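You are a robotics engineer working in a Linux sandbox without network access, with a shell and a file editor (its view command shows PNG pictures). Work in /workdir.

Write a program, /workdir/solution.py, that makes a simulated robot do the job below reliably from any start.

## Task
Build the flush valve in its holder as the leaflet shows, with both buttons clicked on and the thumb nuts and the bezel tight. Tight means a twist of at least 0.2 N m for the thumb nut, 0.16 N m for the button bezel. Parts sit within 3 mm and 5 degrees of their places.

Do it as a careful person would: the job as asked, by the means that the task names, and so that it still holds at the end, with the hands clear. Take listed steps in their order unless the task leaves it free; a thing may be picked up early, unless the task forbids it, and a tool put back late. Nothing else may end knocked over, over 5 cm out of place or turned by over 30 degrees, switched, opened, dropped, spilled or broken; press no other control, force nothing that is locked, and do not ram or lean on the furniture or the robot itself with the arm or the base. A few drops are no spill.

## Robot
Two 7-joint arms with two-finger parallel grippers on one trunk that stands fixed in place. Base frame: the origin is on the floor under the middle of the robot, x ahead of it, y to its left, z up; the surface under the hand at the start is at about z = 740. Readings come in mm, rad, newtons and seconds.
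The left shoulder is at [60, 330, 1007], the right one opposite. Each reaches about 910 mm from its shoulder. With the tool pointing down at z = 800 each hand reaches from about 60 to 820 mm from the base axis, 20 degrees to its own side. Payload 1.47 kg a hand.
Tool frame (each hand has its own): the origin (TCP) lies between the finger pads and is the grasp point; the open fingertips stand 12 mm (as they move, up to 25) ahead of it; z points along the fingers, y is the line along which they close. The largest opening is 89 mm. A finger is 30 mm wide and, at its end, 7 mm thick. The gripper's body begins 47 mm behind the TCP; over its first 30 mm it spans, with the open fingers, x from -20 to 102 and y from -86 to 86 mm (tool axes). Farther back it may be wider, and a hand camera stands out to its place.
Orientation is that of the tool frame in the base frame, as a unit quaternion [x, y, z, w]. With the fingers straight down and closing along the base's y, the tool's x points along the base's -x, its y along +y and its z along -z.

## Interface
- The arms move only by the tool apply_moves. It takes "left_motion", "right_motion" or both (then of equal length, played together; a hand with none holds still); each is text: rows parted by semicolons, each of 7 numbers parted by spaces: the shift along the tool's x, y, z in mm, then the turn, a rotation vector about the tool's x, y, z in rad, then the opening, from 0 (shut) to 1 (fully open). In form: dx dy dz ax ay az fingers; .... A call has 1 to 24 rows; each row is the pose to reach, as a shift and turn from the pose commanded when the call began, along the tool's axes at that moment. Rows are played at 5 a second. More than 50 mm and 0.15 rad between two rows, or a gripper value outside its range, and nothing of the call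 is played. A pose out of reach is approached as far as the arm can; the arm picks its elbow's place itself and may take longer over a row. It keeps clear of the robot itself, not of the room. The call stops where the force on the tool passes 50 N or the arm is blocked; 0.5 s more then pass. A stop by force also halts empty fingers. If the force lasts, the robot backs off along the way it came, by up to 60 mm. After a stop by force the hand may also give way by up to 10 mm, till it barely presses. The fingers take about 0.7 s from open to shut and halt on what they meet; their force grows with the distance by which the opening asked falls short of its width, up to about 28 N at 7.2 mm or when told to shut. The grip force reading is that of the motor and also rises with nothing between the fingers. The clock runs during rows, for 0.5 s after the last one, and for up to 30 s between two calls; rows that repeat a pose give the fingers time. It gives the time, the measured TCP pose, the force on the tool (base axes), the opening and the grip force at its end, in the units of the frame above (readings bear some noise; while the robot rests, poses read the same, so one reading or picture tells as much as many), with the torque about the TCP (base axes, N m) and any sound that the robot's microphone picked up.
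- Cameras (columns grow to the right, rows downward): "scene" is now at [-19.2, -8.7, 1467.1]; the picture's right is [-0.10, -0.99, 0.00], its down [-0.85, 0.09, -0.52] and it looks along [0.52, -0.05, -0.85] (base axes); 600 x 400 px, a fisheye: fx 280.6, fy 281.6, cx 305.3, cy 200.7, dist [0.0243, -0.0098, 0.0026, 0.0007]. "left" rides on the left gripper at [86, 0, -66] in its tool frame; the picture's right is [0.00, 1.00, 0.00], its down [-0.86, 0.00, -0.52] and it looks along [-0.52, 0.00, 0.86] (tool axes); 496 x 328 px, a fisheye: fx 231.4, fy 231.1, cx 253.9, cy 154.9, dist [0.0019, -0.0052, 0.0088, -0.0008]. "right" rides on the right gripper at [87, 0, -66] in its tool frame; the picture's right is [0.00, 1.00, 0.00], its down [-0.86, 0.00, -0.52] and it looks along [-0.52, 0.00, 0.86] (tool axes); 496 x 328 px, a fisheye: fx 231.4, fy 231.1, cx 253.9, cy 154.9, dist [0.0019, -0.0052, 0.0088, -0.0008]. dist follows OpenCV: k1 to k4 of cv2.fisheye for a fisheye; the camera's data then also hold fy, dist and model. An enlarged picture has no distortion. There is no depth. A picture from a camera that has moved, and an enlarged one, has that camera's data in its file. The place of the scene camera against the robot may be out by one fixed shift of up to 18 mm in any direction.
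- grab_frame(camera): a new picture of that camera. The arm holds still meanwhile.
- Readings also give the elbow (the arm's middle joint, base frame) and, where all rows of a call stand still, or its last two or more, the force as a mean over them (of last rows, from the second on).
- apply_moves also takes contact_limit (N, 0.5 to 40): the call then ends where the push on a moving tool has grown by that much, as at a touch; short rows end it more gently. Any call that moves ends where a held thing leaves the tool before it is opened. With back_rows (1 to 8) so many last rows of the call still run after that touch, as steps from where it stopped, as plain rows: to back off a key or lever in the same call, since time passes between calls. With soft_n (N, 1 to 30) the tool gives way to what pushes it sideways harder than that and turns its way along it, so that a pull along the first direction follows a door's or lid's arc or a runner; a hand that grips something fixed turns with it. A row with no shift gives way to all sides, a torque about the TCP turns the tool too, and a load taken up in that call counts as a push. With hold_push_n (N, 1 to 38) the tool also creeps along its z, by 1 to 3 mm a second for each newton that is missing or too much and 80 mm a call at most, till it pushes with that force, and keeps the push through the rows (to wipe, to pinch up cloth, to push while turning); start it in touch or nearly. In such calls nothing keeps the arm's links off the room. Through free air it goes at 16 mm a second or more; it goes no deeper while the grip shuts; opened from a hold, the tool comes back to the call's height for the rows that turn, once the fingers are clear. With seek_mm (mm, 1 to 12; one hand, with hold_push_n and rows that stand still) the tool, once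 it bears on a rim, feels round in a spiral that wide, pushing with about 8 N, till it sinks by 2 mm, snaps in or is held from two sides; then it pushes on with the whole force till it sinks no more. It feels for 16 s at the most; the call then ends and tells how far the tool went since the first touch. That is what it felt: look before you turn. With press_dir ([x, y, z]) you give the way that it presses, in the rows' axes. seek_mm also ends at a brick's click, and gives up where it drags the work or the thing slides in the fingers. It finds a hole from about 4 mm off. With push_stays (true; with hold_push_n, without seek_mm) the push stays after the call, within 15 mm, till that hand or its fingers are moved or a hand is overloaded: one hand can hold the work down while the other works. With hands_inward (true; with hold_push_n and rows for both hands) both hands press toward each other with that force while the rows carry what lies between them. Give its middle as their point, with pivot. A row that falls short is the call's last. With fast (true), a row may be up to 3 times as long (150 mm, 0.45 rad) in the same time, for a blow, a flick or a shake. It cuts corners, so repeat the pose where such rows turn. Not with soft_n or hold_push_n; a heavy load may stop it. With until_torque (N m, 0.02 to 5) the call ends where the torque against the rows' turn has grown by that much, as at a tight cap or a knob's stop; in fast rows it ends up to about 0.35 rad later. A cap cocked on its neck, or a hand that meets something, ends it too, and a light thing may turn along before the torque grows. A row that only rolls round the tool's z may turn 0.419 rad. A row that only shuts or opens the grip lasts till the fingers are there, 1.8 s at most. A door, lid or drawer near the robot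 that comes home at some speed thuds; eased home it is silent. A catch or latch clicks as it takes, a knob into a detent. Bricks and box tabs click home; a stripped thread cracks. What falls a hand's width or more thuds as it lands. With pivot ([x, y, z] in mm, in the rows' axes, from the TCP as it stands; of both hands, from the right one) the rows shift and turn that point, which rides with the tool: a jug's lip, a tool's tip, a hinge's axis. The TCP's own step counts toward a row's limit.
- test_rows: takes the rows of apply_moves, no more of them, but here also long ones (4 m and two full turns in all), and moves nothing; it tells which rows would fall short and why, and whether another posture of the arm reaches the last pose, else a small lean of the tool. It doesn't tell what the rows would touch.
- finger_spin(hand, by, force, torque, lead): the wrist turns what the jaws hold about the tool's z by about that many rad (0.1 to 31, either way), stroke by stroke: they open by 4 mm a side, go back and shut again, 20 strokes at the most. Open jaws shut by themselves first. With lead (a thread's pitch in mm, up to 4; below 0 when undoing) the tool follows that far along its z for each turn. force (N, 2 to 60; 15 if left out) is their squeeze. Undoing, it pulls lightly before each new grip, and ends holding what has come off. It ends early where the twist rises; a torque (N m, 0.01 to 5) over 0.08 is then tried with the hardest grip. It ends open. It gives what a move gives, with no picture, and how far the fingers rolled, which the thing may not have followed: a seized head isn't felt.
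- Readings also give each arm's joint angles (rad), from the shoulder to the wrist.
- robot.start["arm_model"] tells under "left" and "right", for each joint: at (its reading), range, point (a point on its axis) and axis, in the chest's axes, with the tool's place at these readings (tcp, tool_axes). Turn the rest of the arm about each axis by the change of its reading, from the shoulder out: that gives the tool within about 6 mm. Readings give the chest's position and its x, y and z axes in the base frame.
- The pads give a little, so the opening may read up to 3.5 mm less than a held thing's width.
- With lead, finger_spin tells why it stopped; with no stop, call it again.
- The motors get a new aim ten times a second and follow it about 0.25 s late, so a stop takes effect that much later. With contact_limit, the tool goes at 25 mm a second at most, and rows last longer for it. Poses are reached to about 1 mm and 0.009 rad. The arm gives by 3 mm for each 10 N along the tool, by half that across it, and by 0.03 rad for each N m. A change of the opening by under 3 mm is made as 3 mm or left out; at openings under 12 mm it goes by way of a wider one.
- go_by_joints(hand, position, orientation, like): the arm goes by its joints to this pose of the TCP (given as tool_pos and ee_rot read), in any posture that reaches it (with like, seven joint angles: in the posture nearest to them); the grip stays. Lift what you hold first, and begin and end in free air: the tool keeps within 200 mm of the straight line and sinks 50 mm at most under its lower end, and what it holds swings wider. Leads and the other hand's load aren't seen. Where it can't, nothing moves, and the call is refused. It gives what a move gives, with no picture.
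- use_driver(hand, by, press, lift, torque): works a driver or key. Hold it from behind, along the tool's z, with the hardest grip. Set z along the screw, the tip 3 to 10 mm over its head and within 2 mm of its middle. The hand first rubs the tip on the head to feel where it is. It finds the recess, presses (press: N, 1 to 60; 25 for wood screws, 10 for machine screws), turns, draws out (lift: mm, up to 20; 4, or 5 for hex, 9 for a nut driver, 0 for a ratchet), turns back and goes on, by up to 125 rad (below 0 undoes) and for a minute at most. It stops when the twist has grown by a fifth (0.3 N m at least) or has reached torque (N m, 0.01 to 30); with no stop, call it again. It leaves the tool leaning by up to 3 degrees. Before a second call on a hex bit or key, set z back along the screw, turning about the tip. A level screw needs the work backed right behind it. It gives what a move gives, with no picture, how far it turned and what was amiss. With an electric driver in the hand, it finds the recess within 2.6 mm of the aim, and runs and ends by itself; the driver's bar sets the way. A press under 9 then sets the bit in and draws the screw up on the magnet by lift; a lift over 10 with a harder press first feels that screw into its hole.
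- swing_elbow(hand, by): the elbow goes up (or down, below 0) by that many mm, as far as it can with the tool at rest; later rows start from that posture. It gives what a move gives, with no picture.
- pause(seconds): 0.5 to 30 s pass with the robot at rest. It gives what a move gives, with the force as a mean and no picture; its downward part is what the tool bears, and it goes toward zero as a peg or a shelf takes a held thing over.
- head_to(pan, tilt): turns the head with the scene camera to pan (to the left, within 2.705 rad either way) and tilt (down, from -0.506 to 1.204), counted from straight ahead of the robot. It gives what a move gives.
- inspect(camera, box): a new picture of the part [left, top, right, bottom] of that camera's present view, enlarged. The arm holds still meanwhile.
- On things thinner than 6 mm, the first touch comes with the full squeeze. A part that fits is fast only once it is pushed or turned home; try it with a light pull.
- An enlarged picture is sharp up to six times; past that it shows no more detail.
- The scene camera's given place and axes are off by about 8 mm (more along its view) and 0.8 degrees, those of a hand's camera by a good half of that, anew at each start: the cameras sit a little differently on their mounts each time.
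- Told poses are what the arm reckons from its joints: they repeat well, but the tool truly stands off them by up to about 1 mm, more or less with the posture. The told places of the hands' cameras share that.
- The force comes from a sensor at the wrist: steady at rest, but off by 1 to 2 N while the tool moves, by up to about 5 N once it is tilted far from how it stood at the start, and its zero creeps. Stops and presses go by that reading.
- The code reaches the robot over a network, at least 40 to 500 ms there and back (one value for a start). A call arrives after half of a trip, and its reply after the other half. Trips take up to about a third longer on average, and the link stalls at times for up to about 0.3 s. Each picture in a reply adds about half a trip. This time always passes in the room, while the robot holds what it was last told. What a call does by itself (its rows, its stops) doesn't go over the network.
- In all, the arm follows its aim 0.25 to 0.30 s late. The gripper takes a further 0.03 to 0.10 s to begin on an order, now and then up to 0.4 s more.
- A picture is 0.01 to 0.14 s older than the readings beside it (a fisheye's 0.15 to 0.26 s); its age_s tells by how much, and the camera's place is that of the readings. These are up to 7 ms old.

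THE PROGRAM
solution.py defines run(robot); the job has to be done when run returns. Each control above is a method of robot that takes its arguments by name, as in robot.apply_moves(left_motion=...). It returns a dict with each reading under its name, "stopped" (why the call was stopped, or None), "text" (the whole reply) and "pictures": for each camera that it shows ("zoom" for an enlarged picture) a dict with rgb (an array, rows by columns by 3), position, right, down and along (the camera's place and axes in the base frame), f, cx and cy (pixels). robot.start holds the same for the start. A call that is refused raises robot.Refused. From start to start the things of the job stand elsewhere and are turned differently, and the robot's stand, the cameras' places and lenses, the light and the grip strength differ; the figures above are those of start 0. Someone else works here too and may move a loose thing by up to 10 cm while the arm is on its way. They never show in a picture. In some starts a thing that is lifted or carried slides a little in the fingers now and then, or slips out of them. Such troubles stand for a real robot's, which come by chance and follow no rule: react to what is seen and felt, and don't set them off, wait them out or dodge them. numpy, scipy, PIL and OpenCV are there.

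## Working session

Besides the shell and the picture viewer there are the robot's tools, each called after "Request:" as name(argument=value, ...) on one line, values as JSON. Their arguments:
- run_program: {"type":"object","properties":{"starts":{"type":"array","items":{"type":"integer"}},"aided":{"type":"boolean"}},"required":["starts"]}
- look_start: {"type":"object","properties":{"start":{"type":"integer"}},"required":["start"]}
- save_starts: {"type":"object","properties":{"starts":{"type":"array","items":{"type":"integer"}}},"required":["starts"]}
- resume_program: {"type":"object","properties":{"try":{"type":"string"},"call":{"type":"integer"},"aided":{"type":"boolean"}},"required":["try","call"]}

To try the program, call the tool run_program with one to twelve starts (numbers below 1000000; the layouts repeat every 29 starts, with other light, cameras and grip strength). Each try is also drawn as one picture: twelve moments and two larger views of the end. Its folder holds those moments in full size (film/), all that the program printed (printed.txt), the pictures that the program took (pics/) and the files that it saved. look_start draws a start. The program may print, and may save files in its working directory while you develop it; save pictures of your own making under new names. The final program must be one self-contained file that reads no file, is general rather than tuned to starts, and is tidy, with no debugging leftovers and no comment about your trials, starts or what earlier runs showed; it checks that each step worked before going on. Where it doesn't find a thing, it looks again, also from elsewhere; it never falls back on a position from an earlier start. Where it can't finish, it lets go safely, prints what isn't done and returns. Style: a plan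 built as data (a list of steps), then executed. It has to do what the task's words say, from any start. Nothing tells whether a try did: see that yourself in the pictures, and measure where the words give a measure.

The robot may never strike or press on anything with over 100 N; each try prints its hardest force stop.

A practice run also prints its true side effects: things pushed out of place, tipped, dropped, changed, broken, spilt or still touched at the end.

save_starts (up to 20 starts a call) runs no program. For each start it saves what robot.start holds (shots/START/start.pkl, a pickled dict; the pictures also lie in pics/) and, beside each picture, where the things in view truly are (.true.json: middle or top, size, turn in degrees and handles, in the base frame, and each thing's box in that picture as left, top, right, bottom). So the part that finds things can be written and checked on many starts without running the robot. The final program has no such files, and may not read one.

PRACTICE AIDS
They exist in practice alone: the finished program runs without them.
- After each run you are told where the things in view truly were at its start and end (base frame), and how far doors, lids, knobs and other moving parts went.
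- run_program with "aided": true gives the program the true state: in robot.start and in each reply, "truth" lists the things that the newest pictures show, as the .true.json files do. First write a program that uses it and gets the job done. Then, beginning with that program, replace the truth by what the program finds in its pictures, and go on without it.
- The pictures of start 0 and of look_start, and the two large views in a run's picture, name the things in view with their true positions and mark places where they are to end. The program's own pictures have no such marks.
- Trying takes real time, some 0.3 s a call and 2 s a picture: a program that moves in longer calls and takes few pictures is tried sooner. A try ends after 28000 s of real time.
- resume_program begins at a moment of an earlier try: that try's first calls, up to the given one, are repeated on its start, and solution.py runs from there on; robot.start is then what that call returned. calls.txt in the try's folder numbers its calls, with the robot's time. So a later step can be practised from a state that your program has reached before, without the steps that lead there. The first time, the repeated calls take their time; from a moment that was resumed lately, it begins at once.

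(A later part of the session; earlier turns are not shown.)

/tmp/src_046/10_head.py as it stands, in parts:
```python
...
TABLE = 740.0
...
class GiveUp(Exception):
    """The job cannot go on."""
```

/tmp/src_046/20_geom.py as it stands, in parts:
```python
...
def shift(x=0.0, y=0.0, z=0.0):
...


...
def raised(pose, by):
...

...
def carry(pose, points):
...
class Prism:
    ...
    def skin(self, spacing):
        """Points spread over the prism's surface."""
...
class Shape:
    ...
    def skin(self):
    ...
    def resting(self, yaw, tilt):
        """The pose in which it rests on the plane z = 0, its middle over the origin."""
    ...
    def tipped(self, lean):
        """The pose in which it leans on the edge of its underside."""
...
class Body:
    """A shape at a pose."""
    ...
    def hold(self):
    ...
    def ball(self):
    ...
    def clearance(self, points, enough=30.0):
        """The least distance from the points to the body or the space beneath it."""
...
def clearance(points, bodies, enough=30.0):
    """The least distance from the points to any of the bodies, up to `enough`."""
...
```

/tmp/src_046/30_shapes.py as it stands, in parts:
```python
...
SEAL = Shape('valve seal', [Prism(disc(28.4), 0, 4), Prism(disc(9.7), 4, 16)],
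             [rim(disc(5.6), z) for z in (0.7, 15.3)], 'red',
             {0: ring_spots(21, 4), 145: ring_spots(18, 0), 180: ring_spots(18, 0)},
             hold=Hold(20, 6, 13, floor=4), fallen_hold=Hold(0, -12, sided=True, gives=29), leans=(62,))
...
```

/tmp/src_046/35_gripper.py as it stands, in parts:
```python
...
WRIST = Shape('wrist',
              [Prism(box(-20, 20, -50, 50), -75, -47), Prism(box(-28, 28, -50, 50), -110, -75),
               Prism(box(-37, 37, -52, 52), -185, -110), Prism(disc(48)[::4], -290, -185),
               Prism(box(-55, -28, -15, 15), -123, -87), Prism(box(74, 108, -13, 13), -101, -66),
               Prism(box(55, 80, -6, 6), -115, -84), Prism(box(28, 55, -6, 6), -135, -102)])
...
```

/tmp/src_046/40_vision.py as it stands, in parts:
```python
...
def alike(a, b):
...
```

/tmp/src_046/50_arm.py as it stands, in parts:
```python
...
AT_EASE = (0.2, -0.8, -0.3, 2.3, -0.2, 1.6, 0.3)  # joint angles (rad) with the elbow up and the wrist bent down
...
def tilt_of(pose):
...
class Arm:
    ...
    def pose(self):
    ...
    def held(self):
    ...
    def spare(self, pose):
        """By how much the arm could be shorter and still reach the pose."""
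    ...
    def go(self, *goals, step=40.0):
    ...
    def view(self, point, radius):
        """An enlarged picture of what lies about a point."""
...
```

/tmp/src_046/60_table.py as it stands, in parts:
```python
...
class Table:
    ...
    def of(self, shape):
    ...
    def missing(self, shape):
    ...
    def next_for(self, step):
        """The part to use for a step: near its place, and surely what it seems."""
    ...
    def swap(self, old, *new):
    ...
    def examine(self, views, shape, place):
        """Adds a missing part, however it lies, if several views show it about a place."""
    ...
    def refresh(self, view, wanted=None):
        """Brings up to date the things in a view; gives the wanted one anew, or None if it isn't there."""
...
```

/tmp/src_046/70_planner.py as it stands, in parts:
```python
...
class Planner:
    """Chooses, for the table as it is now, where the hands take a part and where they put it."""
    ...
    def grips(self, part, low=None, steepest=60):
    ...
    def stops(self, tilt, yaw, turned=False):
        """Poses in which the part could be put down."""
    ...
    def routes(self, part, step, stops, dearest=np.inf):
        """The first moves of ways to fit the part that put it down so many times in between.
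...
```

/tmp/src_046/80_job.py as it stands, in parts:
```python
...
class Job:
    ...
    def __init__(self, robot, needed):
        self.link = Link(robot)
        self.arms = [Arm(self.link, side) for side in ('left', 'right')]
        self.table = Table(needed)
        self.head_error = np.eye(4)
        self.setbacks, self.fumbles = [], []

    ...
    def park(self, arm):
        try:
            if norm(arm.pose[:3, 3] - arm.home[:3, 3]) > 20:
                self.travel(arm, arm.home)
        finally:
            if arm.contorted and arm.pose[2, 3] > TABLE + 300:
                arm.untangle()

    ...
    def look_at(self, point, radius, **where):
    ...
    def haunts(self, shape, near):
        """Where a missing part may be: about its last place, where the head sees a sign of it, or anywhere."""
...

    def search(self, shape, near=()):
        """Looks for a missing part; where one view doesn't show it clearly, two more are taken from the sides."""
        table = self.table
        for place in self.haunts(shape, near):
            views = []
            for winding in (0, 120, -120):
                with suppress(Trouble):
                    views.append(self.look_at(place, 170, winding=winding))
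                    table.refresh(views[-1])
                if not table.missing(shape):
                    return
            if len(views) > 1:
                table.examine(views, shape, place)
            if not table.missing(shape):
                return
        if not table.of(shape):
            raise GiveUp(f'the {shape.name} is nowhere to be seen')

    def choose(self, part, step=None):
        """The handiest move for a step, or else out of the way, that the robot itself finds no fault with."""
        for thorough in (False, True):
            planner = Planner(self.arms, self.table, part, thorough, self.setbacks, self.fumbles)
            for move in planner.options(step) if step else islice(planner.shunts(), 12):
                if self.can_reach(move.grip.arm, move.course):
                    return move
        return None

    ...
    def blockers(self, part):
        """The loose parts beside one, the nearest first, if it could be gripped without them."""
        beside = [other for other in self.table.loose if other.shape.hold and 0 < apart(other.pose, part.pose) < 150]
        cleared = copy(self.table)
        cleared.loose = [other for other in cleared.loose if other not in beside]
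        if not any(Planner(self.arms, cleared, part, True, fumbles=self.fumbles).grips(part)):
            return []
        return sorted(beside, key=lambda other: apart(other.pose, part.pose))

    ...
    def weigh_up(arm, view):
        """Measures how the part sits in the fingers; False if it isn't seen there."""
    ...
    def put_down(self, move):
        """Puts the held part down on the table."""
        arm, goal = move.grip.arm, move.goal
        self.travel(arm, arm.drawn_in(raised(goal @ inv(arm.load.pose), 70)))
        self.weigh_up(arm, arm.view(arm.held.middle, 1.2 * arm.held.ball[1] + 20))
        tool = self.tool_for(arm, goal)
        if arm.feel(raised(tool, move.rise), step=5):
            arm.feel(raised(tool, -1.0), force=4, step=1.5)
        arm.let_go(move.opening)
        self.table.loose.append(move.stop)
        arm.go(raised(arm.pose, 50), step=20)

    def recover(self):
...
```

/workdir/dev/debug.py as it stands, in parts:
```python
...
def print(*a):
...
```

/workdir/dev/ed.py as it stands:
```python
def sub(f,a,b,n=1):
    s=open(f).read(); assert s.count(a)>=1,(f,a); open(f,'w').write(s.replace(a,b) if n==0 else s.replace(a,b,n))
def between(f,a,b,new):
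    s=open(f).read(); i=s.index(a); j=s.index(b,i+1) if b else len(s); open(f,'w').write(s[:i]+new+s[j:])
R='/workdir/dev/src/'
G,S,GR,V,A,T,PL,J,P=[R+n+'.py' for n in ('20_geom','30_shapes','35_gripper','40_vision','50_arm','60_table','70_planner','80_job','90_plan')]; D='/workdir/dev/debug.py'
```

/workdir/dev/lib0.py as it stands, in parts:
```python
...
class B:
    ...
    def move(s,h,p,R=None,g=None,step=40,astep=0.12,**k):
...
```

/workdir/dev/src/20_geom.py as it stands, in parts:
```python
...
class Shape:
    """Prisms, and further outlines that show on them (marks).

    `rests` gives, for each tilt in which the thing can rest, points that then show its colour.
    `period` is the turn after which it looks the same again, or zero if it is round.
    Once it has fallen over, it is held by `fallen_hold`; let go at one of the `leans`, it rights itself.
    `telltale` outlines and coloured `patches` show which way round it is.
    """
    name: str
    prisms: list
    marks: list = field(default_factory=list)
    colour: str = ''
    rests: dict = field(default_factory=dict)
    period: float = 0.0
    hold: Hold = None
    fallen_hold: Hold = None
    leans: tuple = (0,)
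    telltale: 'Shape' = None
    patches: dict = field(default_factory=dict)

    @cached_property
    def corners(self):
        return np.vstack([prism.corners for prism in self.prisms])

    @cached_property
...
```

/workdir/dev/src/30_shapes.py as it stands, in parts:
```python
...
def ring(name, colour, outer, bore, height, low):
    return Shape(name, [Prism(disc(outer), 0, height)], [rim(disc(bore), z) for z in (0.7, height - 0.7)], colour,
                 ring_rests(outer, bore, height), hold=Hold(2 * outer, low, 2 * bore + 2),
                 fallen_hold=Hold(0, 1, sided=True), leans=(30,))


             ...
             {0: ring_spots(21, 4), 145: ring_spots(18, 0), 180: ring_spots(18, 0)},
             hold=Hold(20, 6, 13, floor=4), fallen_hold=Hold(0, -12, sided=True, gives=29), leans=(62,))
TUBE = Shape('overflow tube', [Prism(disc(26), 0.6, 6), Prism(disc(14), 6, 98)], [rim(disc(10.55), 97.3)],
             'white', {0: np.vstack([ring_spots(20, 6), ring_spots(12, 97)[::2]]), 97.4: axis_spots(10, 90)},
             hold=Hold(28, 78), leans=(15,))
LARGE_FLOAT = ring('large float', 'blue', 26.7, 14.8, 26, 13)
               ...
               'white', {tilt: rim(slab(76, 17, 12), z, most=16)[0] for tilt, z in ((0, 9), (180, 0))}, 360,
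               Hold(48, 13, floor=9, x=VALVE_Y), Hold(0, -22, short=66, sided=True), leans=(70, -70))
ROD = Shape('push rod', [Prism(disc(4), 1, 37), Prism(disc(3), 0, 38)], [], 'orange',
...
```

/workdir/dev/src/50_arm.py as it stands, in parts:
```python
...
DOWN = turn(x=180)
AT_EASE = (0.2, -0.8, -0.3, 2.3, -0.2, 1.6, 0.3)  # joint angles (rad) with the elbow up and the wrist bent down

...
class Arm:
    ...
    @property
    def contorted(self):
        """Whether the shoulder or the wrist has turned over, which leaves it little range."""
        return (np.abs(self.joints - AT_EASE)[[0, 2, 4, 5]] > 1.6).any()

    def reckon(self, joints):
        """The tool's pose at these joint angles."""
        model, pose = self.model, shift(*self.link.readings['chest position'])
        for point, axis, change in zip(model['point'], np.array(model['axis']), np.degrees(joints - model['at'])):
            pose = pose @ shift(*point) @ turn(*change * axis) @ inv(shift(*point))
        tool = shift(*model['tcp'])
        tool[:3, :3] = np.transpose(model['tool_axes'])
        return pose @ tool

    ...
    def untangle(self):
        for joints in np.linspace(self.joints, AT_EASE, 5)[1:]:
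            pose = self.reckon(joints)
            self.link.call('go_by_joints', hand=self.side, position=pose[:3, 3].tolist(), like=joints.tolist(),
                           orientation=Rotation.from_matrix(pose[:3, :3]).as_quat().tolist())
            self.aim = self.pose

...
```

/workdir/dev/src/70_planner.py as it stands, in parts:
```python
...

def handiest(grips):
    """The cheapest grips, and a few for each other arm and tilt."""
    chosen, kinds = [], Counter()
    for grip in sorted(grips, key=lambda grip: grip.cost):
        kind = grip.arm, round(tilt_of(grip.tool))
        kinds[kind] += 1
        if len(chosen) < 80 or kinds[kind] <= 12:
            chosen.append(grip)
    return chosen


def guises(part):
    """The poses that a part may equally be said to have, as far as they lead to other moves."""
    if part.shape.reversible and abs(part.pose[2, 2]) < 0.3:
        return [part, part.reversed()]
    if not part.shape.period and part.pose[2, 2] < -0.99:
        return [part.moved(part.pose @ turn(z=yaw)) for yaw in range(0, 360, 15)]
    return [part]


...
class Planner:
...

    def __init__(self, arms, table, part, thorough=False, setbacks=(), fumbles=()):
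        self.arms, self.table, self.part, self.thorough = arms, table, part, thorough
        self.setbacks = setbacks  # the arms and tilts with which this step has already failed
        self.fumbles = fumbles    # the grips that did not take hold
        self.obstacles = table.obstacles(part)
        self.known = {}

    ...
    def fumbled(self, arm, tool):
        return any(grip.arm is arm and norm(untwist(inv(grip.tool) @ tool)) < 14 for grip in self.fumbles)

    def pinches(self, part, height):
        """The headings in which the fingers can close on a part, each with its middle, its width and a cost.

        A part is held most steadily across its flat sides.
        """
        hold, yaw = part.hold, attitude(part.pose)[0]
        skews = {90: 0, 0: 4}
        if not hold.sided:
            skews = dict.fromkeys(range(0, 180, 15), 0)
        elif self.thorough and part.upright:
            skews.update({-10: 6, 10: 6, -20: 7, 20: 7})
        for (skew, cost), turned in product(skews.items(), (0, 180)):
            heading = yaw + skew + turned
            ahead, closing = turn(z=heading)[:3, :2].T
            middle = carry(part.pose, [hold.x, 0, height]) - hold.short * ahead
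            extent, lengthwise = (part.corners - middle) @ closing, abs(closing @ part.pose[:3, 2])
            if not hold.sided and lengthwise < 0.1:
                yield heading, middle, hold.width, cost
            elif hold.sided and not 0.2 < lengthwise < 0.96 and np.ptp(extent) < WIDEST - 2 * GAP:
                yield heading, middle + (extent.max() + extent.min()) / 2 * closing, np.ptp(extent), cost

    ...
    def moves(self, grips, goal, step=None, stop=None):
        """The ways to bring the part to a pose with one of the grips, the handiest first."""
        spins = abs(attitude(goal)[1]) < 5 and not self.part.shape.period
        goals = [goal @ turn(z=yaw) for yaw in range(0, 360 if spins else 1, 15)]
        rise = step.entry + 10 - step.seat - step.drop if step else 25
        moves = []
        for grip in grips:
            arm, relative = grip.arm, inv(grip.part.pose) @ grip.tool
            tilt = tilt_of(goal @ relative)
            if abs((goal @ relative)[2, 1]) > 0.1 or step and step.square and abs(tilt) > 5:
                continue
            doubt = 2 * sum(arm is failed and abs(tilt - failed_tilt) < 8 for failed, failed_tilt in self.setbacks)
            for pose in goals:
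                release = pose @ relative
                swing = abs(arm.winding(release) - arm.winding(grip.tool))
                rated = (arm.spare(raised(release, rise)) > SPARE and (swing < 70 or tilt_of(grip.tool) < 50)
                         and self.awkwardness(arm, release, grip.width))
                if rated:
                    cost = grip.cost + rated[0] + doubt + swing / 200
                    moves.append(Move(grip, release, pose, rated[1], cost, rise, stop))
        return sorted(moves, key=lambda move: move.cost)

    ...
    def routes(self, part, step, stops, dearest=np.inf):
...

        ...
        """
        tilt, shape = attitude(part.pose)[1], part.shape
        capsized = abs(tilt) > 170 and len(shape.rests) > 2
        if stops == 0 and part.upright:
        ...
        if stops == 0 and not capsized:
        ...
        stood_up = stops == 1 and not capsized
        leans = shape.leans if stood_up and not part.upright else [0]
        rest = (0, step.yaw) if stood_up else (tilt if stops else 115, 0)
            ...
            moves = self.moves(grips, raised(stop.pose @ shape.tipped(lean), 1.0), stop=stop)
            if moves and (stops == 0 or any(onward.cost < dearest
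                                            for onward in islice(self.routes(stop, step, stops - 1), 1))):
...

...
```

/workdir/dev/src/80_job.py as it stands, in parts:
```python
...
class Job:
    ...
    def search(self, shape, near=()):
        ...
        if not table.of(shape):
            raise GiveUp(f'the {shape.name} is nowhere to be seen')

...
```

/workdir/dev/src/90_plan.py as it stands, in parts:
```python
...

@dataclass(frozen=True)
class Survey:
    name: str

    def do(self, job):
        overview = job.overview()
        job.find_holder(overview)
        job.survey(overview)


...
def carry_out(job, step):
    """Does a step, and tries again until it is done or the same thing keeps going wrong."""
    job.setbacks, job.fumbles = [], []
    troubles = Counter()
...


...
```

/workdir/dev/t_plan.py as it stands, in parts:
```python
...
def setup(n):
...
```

```bash
cd /workdir && cat > /tmp/e1.py <<'EOF'
exec(open('/workdir/dev/ed.py').read())
# posture
sub(A,"AT_EASE = (0.2, -0.8, -0.3, 2.3, -0.2, 1.6, 0.3)","AT_EASE = (0.1, -0.8, -0.2, 2.3, -0.1, 1.6, 0.2)")
between(A,'''    def contorted(self):''','''    def reckon''','''    def strain(self):
        """How far (rad) the shoulder or the wrist is from its easiest posture."""
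        return np.abs(self.joints - AT_EASE)[[0, 2, 4, 5]].max()

    @property
    def contorted(self):
        """Whether the shoulder or the wrist has turned over, which leaves it little range."""
        return self.strain > 1.6

''')
sub(A,"np.linspace(self.joints, AT_EASE, 5)[1:]","np.linspace(self.joints, AT_EASE, 5 if self.contorted else 3)[1:]")
sub(J,"if arm.contorted and arm.pose[2, 3] > TABLE + 300:","if arm.strain > 0.55 and arm.pose[2, 3] > TABLE + 300:")
# lessons
sub(PL,'''def handiest(grips):''','''@dataclass
class Lessons:
    """What has already been tried during the present step."""
    setbacks: list = field(default_factory=list)  # the arms and tilts with which it failed
    fumbles: list = field(default_factory=list)   # the grips that did not take hold
    stops: list = field(default_factory=list)     # the part as it was put down on the way


def handiest(grips):''')
between(PL,'''    def __init__(self, arms, table, part''','''        self.obstacles =''','''    def __init__(self, arms, table, part, thorough=False, lessons=None):
        self.arms, self.table, self.part, self.thorough = arms, table, part, thorough
        self.lessons = lessons or Lessons()
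''')
sub(PL,"for grip in self.fumbles)","for grip in self.lessons.fumbles)")
sub(PL,"doubt = 2 * sum(arm is failed and abs(tilt - failed_tilt) < 8 for failed, failed_tilt in self.setbacks)",
"doubt = 2 * sum(arm is failed and abs(tilt - tilted) < 8 for failed, tilted in self.lessons.setbacks)")
sub(PL,"capsized = abs(tilt) > 170 and len(shape.rests) > 2","capsized = abs(tilt) > 170 and 90 in shape.rests")
between(PL,'''        leans = shape.leans if''','''            if moves and (stops == 0''','''        leans = shape.leans if stood_up and not part.upright else {0: 1}
        rest = (0, step.yaw) if stood_up else (tilt if stops else 90, 0)
        for stop, lean in product(self.stops(*rest, turned=any(leans)), leans) if grips else ():
            if stops > 1 and any(alike(stop, earlier) for earlier in self.lessons.stops):
                continue
            moves = self.moves(grips, raised(stop.pose @ shape.tipped(lean), leans[lean]), stop=stop)
''')
sub(G,"    leans: tuple = (0,)","    leans: dict = field(default_factory=lambda: {0: 1})")
sub(G,"    Once it has fallen over, it is held by `fallen_hold`; let go at one of the `leans`, it rights itself.\n",
"    Once it has fallen over, it is held by `fallen_hold`.\n    `leans` gives the tilts from which it rights itself, each with the height at which to let it go.\n")
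sub(S,"leans=(30,)","leans={30: 1}",0); sub(S,"leans=(15,)","leans={15: 1}"); sub(S,"leans=(70, -70)","leans={70: 1, -70: 1}"); sub(S,"leans=(62,)","leans={62: 1, 67: 30}")
sub(J,"self.setbacks, self.fumbles = [], []","self.lessons = Lessons()")
sub(J,"thorough, self.setbacks, self.fumbles)","thorough, self.lessons)")
sub(J,"True, fumbles=self.fumbles)","True, self.lessons)")
sub(J,"self.fumbles","self.lessons.fumbles",0); sub(J,"self.setbacks","self.lessons.setbacks",0)
sub(P,"job.setbacks, job.fumbles = [], []","job.lessons = Lessons()")
sub(J,'''        self.table.loose.append(move.stop)
''','''        self.table.loose.append(move.stop)
        self.lessons.stops.append(move.stop)
''')
sub(J,'''        self.weigh_up(arm, arm.view(arm.held.middle, 1.2 * arm.held.ball[1] + 20))
''','''        if not move.grip.part.hold.gives:
            self.weigh_up(arm, arm.view(arm.held.middle, 1.2 * arm.held.ball[1] + 20))
''')
# wary search
between(J,'''    def search(self''','''        if not table.of(shape):''','''    def search(self, shape, near, wary):
        """Looks for a missing part. If one view doesn't show it, or if wary of single views, it compares three."""
        table = self.table
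        for place in self.haunts(shape, near):
            views = []
            for winding in (0, 120, -120):
                with suppress(Trouble):
                    views.append(self.look_at(place, 170, winding=winding))
                    if not wary:
                        table.refresh(views[-1])
                if not table.missing(shape):
                    return
            if len(views) > 1:
                table.examine(views, shape, place)
            if not table.missing(shape):
                return
''')
EOF
python /tmp/e1.py; grep -n "def fetch" -A 20 dev/src/80_job.py; cat dev/t_fall.py; grep -rn "setbacks\|fumbles" dev/*.py dev/*.sh | head
```

```text
160:    def fetch(self, step):
161-        """Takes up a part for a step; gives the move that was chosen for it."""
162-        table, last_seen = self.table, [grip.part.middle for grip in self.lessons.fumbles[-1:]]
163-        for _ in range(8):
164-            if table.missing(step.shape):
165-                self.search(step.shape, last_seen)
166-            part = table.next_for(step)
167-            last_seen = [part.middle]
168-            part = self.approach(part, step)
169-            move = part and self.choose(part, step)
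170-            if move:
171-                self.take(part, move)
172-                return move
173-            if part and not any(map(self.shunt, self.blockers(part))) and not self.drag(part):
174-                raise Trouble(f'no hand has a way to take the {part.shape.name}')
175-        raise Trouble(f'the {step.shape.name} is not found where it seemed to be')
176-
177-    def blockers(self, part):
178-        """The loose parts beside one, the nearest first, if it could be gripped without them."""
179-        beside = [other for other in self.table.loose if other.shape.hold and 0 < apart(other.pose, part.pose) < 150]
180-        cleared = copy(self.table)
# offline planner check for fallen parts
exec(open('/workdir/dev/t_plan.py').read().split("if __name__=='__main__':\n  for")[0])
rng=np.random.default_rng(int(sys.argv[1]))
def solve2(arms,tb,part,st):
    s=''
    for k in range(7):
        m=first(lambda P:P.options(st),arms,tb,part)
        if m is None:
            d=next(Planner(arms,tb,part,True).drags(),None)
            if d: s+='drag%s%d%s '%(d[0].side[0],tilt_of(d[1]),np.int32(d[2][:2,3])); new=part.moved(d[2]@part.pose); tb.swap(part,new); part=new; continue
            s+='NONE'; break
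        s+=tag(m,part)
        if not m.stop: break
        yaw,tilt=attitude(m.goal); new=m.stop; s+='>%d:%d '%(tilt_of(m.release),tilt); tb.swap(part,new); part=new
    tb.swap(part); return s
arms,plan,tb,C=setup(int(sys.argv[1])); seen=set()
for st in plan:
    if not isinstance(st,Fit): continue
    tb.swap(tb.next_for(st))
    for tilt in st.shape.rests if st.shape not in seen and (len(sys.argv)<3 or sys.argv[2] in st.shape.name) else ():
        if not tilt: continue
        while 1:
            part=Body(st.shape,shift(*C+rng.uniform(-170,170,2),TABLE)@st.shape.resting(rng.uniform(0,360),tilt))
            c=clearance(part.skin,tb.obstacles())
            if (0<c<3 and tb.block.clearance(part.skin)<3) if 'NEAR' in __import__('os').environ else c>12: break
        tb.loose.append(part); t0=time.time(); print(st.shape.name[:12],tilt,np.int32(part.middle[:2]-C),solve2(arms,tb,part,st),'%.0fs'%(time.time()-t0),flush=True)
    seen.add(st.shape); tb.built[st]=Body(st.shape,tb.frame@st.place@shift(z=-st.sinks))
```

```bash
cd /workdir && cat > /tmp/e1.py <<'EOF'
exec(open('/workdir/dev/ed.py').read())
sub(J,'''        for _ in range(8):
            if table.missing(step.shape):
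                self.search(step.shape, last_seen)
''','''        for attempt in range(8):
            if table.missing(step.shape):
                self.search(step.shape, last_seen, wary=attempt % 3 == 2)
''')
sub(J,"raise GiveUp(f'the {shape.name} is nowhere to be seen')","raise (Trouble if wary else GiveUp)(f'the {shape.name} is nowhere to be seen')")
EOF
python /tmp/e1.py; python dev/build.py; (for n in 0 1 2 3 4 5; do python dev/t_fall.py $n seal; done > /tmp/a.txt 2>&1 & for n in 6 7 8 9 10 11; do python dev/t_fall.py $n seal; done > /tmp/b.txt 2>&1; wait); cat /tmp/a.txt /tmp/b.txt; cat dev/src/35_gripper.py
```

```text
2467 lines
valve seal 145 [-164  106] R-20x(12)>63:62 L0 0s
valve seal 180 [147 107] dragl45[30 17] L60x(23)>-53:66 R0 34s
valve seal 145 [  4 153] L-20x(14)>63:62 R0 0s
valve seal 180 [152 -63] L60x(20)>-53:66 L0 17s
valve seal 145 [-135 -156] R45x(13)>-38:62 R0 0s
valve seal 180 [-131 -163] dragr0[-35   0] dragr0[17 30] dragr0[-17  30] dragr0[17 30] dragr0[30 17] dragr0[-30  17] dragr0[-17 -30]  94s
valve seal 145 [-140  -89] L-20x(13)>63:62 R0 0s
valve seal 180 [152 116] dragl0[35  0] dragl0[ 0 35] dragl0[ 0 35] dragl0[ 0 35] dragl0[ 0 35] dragl0[ 0 35] dragl0[ 0 35]  147s
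valve seal 145 [150   3] L15x(6)>14:145 L-20x(12)>63:62 R0 1s
valve seal 180 [150  56] dragl15[17 30] R60x(19)>-53:66 R0 24s
valve seal 145 [ -31 -154] L-20x(17)>58:66 R0 0s
valve seal 180 [169  51] dragl15[-30 -17] dragl0[-17 -30] dragl0[17 30] dragl0[-17 -30] dragl0[17 30] dragl0[-17 -30] dragl0[17 30]  121s
valve seal 145 [-42 165] L-20x(15)>63:62 L0 0s
valve seal 180 [-166  162] dragr0[  0 -35] dragl0[35  0] dragl0[-30  17] dragl0[  0 -35] dragl0[35  0] dragl0[-17  30] dragl0[-17 -30]  91s
valve seal 145 [-93 -67] L5x(11)>5:145 L-20x(12)>63:62 L0 3s
valve seal 180 [ 18 168] dragl0[35  0] dragl0[35  0] dragl0[30 17] dragl0[ 0 35] dragl0[-17  30] dragl0[-35   0] dragl0[35  0]  70s
valve seal 145 [ 98 125] L30x(16)>-48:66 L0 0s
valve seal 180 [ -82 -147] dragl0[ 17 -30] dragr0[-30  17] dragr0[ 30 -17] dragr0[-30  17] dragr0[ 30 -17] dragr0[-30  17] dragr0[ 30 -17]  234s
valve seal 145 [125 -72] R45x(14)>45:145 L15x(8)>14:145 L-20x(11)>63:62 L0 3s
valve seal 180 [ 96 -62] dragl29[35  0] dragl29[30 17] dragl45[30 17] dragl45[ 0 35] dragl45[ 0 35] dragl45[ 0 35] dragl45[ 0 35]  55s
valve seal 145 [-119    4] R45x(15)>45:145 R-20x(12)>63:62 L0 1s
valve seal 180 [155 110] R60x(16)>-53:66 L0 8s
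valve seal 145 [-160 -119] L-20x(15)>63:62 R0 1s
valve seal 180 [107  16] dragl0[  0 -35] R60x(19)>-53:66 R0 38s

def tip_of(opening):
    """How far the fingertips stand ahead of the tool's origin."""
    return np.sqrt(55 ** 2 - (opening / 2 - 8.9) ** 2) - 30


def fingertips(tool, opening):
    """The height of the fingertips' lowest corner."""
    return carry(tool, [[x, 0, tip_of(opening)] for x in (-15, 15)])[:, 2].min()


@lru_cache(maxsize=None)
def fingers(opening):
    """Both fingers with their links, in the tool's frame."""
    tip, pad = tip_of(opening), opening / 2
    elbow_y, elbow_z = 53.4 + 0.35 * opening, tip - 71 - 0.12 * opening
    prisms = []
    for side in ENDS:
        prisms += [Prism(box(-15, 15, side * pad, side * (pad + 7)), tip - 10, tip),
                   Prism(box(-15, 15, side * pad, side * (pad + 14)), tip - 40, tip - 10),
                   Prism(box(-14, 14, side * (pad + 2), side * (pad + 22)), tip - 55, tip - 38)]
        for share in (0.33, 0.67, 1.0):
            y, z = pad + 17 + share * (elbow_y - pad - 17), tip - 38 + share * (elbow_z + 46 - tip)
            prisms.append(Prism(box(-9, 9, side * (y - 20), side * y), z - 22, z))
    return Shape('fingers', prisms)


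WRIST = Shape('wrist',
              [Prism(box(-20, 20, -50, 50), -75, -47), Prism(box(-28, 28, -50, 50), -110, -75),
               Prism(box(-37, 37, -52, 52), -185, -110), Prism(disc(48)[::4], -290, -185),
               Prism(box(-55, -28, -15, 15), -123, -87), Prism(box(74, 108, -13, 13), -101, -66),
               Prism(box(55, 80, -6, 6), -115, -84), Prism(box(28, 55, -6, 6), -135, -102)])
PALM = WRIST.skin[WRIST.skin[:, 2] > -90]


@lru_cache(maxsize=None)
def hand_skin(opening):
    """Points on the whole hand, thinned out where they are far from the fingertips."""
    points = np.vstack([fingers(opening).skin, WRIST.skin])
    cell = np.where(points[:, 2:] < -140, 14, np.where(points[:, 2:] < -25, 6, 1))
    return points[np.unique(np.c_[points // cell, cell], axis=0, return_index=True)[1]]
```

```bash
cd /workdir && cat > /tmp/e1.py <<'EOF'
exec(open('/workdir/dev/ed.py').read())
sub(PL,'''def guises(part):''','''def is_upended(part):
    """Whether a round part stands on its head."""
    return not part.shape.period and part.pose[2, 2] < -0.99


def guises(part):''')
sub(PL,"    if not part.shape.period and part.pose[2, 2] < -0.99:\n        return [part.moved","    if is_upended(part):\n        return [part.moved")
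sub(PL,'''        elif self.thorough and part.upright:''','''        elif is_upended(part):
            skews = {0: 0}
        elif self.thorough and part.upright:''')
EOF
python /tmp/e1.py; python dev/build.py; (for n in 0 1 2 3 4 5; do python dev/t_fall.py $n seal; python dev/t_fall.py $n bezel; done > /tmp/a.txt 2>&1 & for n in 6 7 8 9 10 11; do python dev/t_fall.py $n seal; python dev/t_fall.py $n bridge; done > /tmp/b.txt 2>&1; wait); cat /tmp/a.txt /tmp/b.txt | grep -v " 145 "
```

```text
2474 lines
Still running in the background as job /tmp/bash_jobs.1000/86d67b8ca049 (pid 3703).
```

```bash
cat /tmp/a.txt /tmp/b.txt | grep -v " 145 "; kill -- -$(cat /tmp/bash_jobs.1000/86d67b8ca049/pid); cd /workdir; cat > /tmp/t1.py <<'EOF'
exec(open('/workdir/dev/t_plan.py').read().split("if __name__=='__main__':\n  for")[0])
arms,plan,tb,C=setup(2); st=plan[2]; tb.swap(tb.next_for(st))
part=Body(SEAL,shift(*C+[-131,-163],TABLE)@SEAL.resting(0,180)); tb.loose.append(part)
for th in (0,1):
    P=Planner(arms,tb,part,th); G=handiest(P.grips(part))
    print(Counter((g.arm.side,round(tilt_of(g.tool))) for g in G))
    print([(g.arm.side[0],int(g.arm.winding(g.tool)),int(tilt_of(SEAL.tipped(67)@inv(g.part.pose)@g.tool))) for g in G if tilt_of(g.tool)>58])
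print(P.spots)
EOF
python /tmp/t1.py
```

```text
valve seal 180 [147 107] dragl45[30 17] L60x(19)>-53:66 R0 49s
button bezel 90 [-164  106] L-20(9)>39:29 R0 1s
button bezel 180 [147 107] L60(7)>-30:89 R-20(9)>39:29 R0 2s
valve seal 180 [152 -63] L60x(16)>-53:66 L0 19s
button bezel 90 [  4 153] L-20(10)>39:29 L0 1s
button bezel 180 [152 -63] L60(7)>-30:89 R-20(10)>39:29 L0 1s
valve seal 180 [-131 -163] dragr0[-35   0] dragr0[17 30] dragr0[-17  30] dragr0[17 30] dragr0[30 17] dragr0[-30  17] dragr0[-17 -30]  278s
button bezel 90 [-138   34] L-20(10)>39:29 R0 1s
button bezel 180 [-106 -151] R60(7)>-30:89 L-20(9)>39:29 R0 2s
valve seal 180 [-166  162] dragr0[  0 -35] dragl0[35  0] dragl0[-30  17] dragl0[  0 -35] dragl0[35  0] dragl0[-17  30] dragl0[-17 -30]  231s
valve bridge 180 [-128 -152] R60x(13)>-50:-70 L0 1s
valve seal 180 [ 18 168] dragl0[35  0] dragl0[35  0] dragl0[30 17] dragl0[ 0 35] dragl0[-17  30] dragl0[-35   0] dragl0[35  0]  200s
valve bridge 180 [-168  109] L60x(13)>-50:-70 L0 1s
Counter({('left', 0): 24, ('left', 15): 20, ('right', 0): 14, ('right', 15): 12, ('right', 30): 12, ('left', 30): 12, ('right', -20): 12, ('left', -20): 12, ('right', 45): 12, ('left', 45): 12, ('right', 60): 6, ('left', 60): 4})
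[('l', 66, -53), ('l', 66, 173), ('l', 81, -53), ('l', 81, 173), ('r', 68, -53), ('r', 68, 173), ('r', -67, 173), ('r', -67, -53), ('r', 83, -53), ('r', 83, 173)]
Counter({('left', 0): 16, ('right', 0): 14, ('right', 5): 12, ('left', 5): 12, ('right', 10): 12, ('left', 10): 12, ('right', 15): 12, ('left', 15): 12, ('right', -5): 12, ('right', 20): 12, ('left', -5): 12, ('left', 20): 12, ('right', -10): 12, ('right', 25): 12, ('left', -10): 12, ('left', 25): 12, ('right', -15): 12, ('right', 30): 12, ('left', -15): 12, ('left', 30): 12, ('right', -20): 12, ('right', 35): 12, ('left', 35): 12, ('right', -25): 12, ('right', 40): 12, ('left', -20): 12, ('left', 40): 12, ('right', 45): 12, ('right', -30): 12, ('left', -25): 12, ('left', 45): 12, ('right', 50): 12, ('left', 50): 12, ('right', 55): 12, ('left', 55): 12, ('right', 60): 12, ('left', 60): 12, ('left', -30): 8})
[('r', -6, -53), ('r', -6, 173), ('r', 8, -53), ('r', 8, 173), ('r', -22, 173), ('r', -22, -53), ('r', 23, -53), ('r', 23, 173), ('l', 36, 173), ('l', 36, -53), ('r', -37, 173), ('r', -37, -53), ('l', 51, 173), ('l', 51, -53), ('r', 38, -53), ('r', 38, 173), ('l', 66, -53), ('l', 66, 173), ('l', 81, -53), ('l', 81, 173), ('l', 21, 173), ('l', 21, -53), ('l', -54, 173), ('l', -54, -53)]
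[array([460., -52., 740.]), array([435., 248., 740.]), array([485., 298., 740.]), array([ 435., -127.,  740.]), array([ 435., -202.,  740.]), array([435., 348., 740.])]
```

```bash
cd /workdir; cat >> /tmp/t1.py <<'EOF'
P=Planner(arms,tb,part,0); G=[g for g in handiest(P.grips(part)) if tilt_of(g.tool)>58 and tilt_of(SEAL.tipped(67)@inv(g.part.pose)@g.tool)<0]
g=G[0]; a=g.arm
for stop in P.stops(0,0,True):
    rel=raised(stop.pose@SEAL.tipped(67),30)@inv(g.part.pose)@g.tool
    if 55<a.winding(rel)<95:
        sk=a.skin(rel,71); print(np.int32(rel[:3,3]),int(a.winding(rel)),int(a.spare(rel)),int(carry(rel,WRIST.corners)[:,2].min()),int(sk[:,2].min()),[(o.shape.name,int(o.clearance(sk,14))) for o in P.obstacles if o.clearance(sk,14)<5],len(P.moves([g],raised(stop.pose@SEAL.tipped(67),30),stop=stop)),len(list(P.routes(stop,st,0))))
EOF
python /tmp/t1.py | tail -n +6
```

```text
[485 292 795] 94 264 749 749 [] 0 67
[435 342 795] 88 286 749 749 [] 0 67
[432 243 795] 73 233 749 749 [] 0 133
[482 293 795] 64 172 749 749 [] 0 67
[432 343 795] 57 200 749 749 [] 0 67
[455 -54 795] 74 81 749 749 [('holder', -18), ('valve base', -14)] 0 133
[ 430 -129  795] 81 67 749 749 [('holder', -7), ('valve base', -3)] 0 130
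[ 430 -204  795] 85 24 749 749 [('small flush button', -7)] 0 130
[ 429 -202  795] 55 -68 749 749 [] 0 130
```

```bash
cd /workdir; sed -i 's/leans={62: 1, 67: 30}/leans={62: 1, 67: 36}/' dev/src/30_shapes.py; python dev/build.py; (for n in 0 1 2 3 4 5; do timeout 70 python dev/t_fall.py $n seal; done > /tmp/a.txt 2>&1 & for n in 6 7 8 9 10 11; do timeout 70 python dev/t_fall.py $n seal; done > /tmp/b.txt 2>&1; wait); cat /tmp/a.txt /tmp/b.txt | grep -v " 145 "; cat dev/plan_diff.sh
```

```text
2474 lines
valve seal 180 [147 107] L5x>5:180 L60x(9)>-53:66 R0 21s
valve seal 180 [152 -63] R30x(8)>30:180 R60x(9)>-53:66 R0 3s
valve seal 180 [-131 -163] R60x(12)>-53:66 R0 1s
valve seal 180 [152 116] L60x(11)>-53:66 R0 1s
valve seal 180 [150  56] L60x(9)>-53:66 R0 1s
valve seal 180 [169  51] L60x(9)>-53:66 R0 1s
valve seal 180 [-166  162] L60x(10)>-53:66 L0 1s
valve seal 180 [ 18 168] L60x(9)>-53:66 L0 1s
valve seal 180 [ -82 -147] R0x>0:180 R60x(10)>-53:66 L0 5s
valve seal 180 [ 96 -62] L15x(6)>15:180 L60x(9)>-53:66 L0 2s
valve seal 180 [155 110] L60x(9)>-53:66 L0 1s
valve seal 180 [107  16] L15x>14:180 L60x(10)>-53:66 L0 4s
cd /workdir
timeout 550 python dev/t_plan.py 0 1 2 3 4 5 6 7 8 9 > /tmp/plan_new_a.txt 2>&1 &
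timeout 550 python dev/t_plan.py 10 11 12 13 14 15 16 17 18 19 > /tmp/plan_new_b.txt 2>&1; wait
if grep -q Traceback /tmp/plan_new_?.txt; then tail -n 5 /tmp/plan_new_a.txt; exit; fi
diff <(cat /tmp/plan_old_[ab].txt | sed 's/ [0-9]*s$//') <(cat /tmp/plan_new_[ab].txt| sed 's/ [0-9]*s$//') | grep '^[<>]'; cat /tmp/plan_new_[ab].txt | awk '{print $NF}' | xargs
```

```bash
cd /workdir; bash dev/plan_diff.sh; python dev/build.py; rm -rf /tmp/src_047; cp -r dev/src /tmp/src_047
```

```text
9s 6s 7s 9s 21s 8s 8s 7s 9s 6s 8s 9s 6s 8s 8s 9s 9s 11s 10s 8s
2474 lines
```

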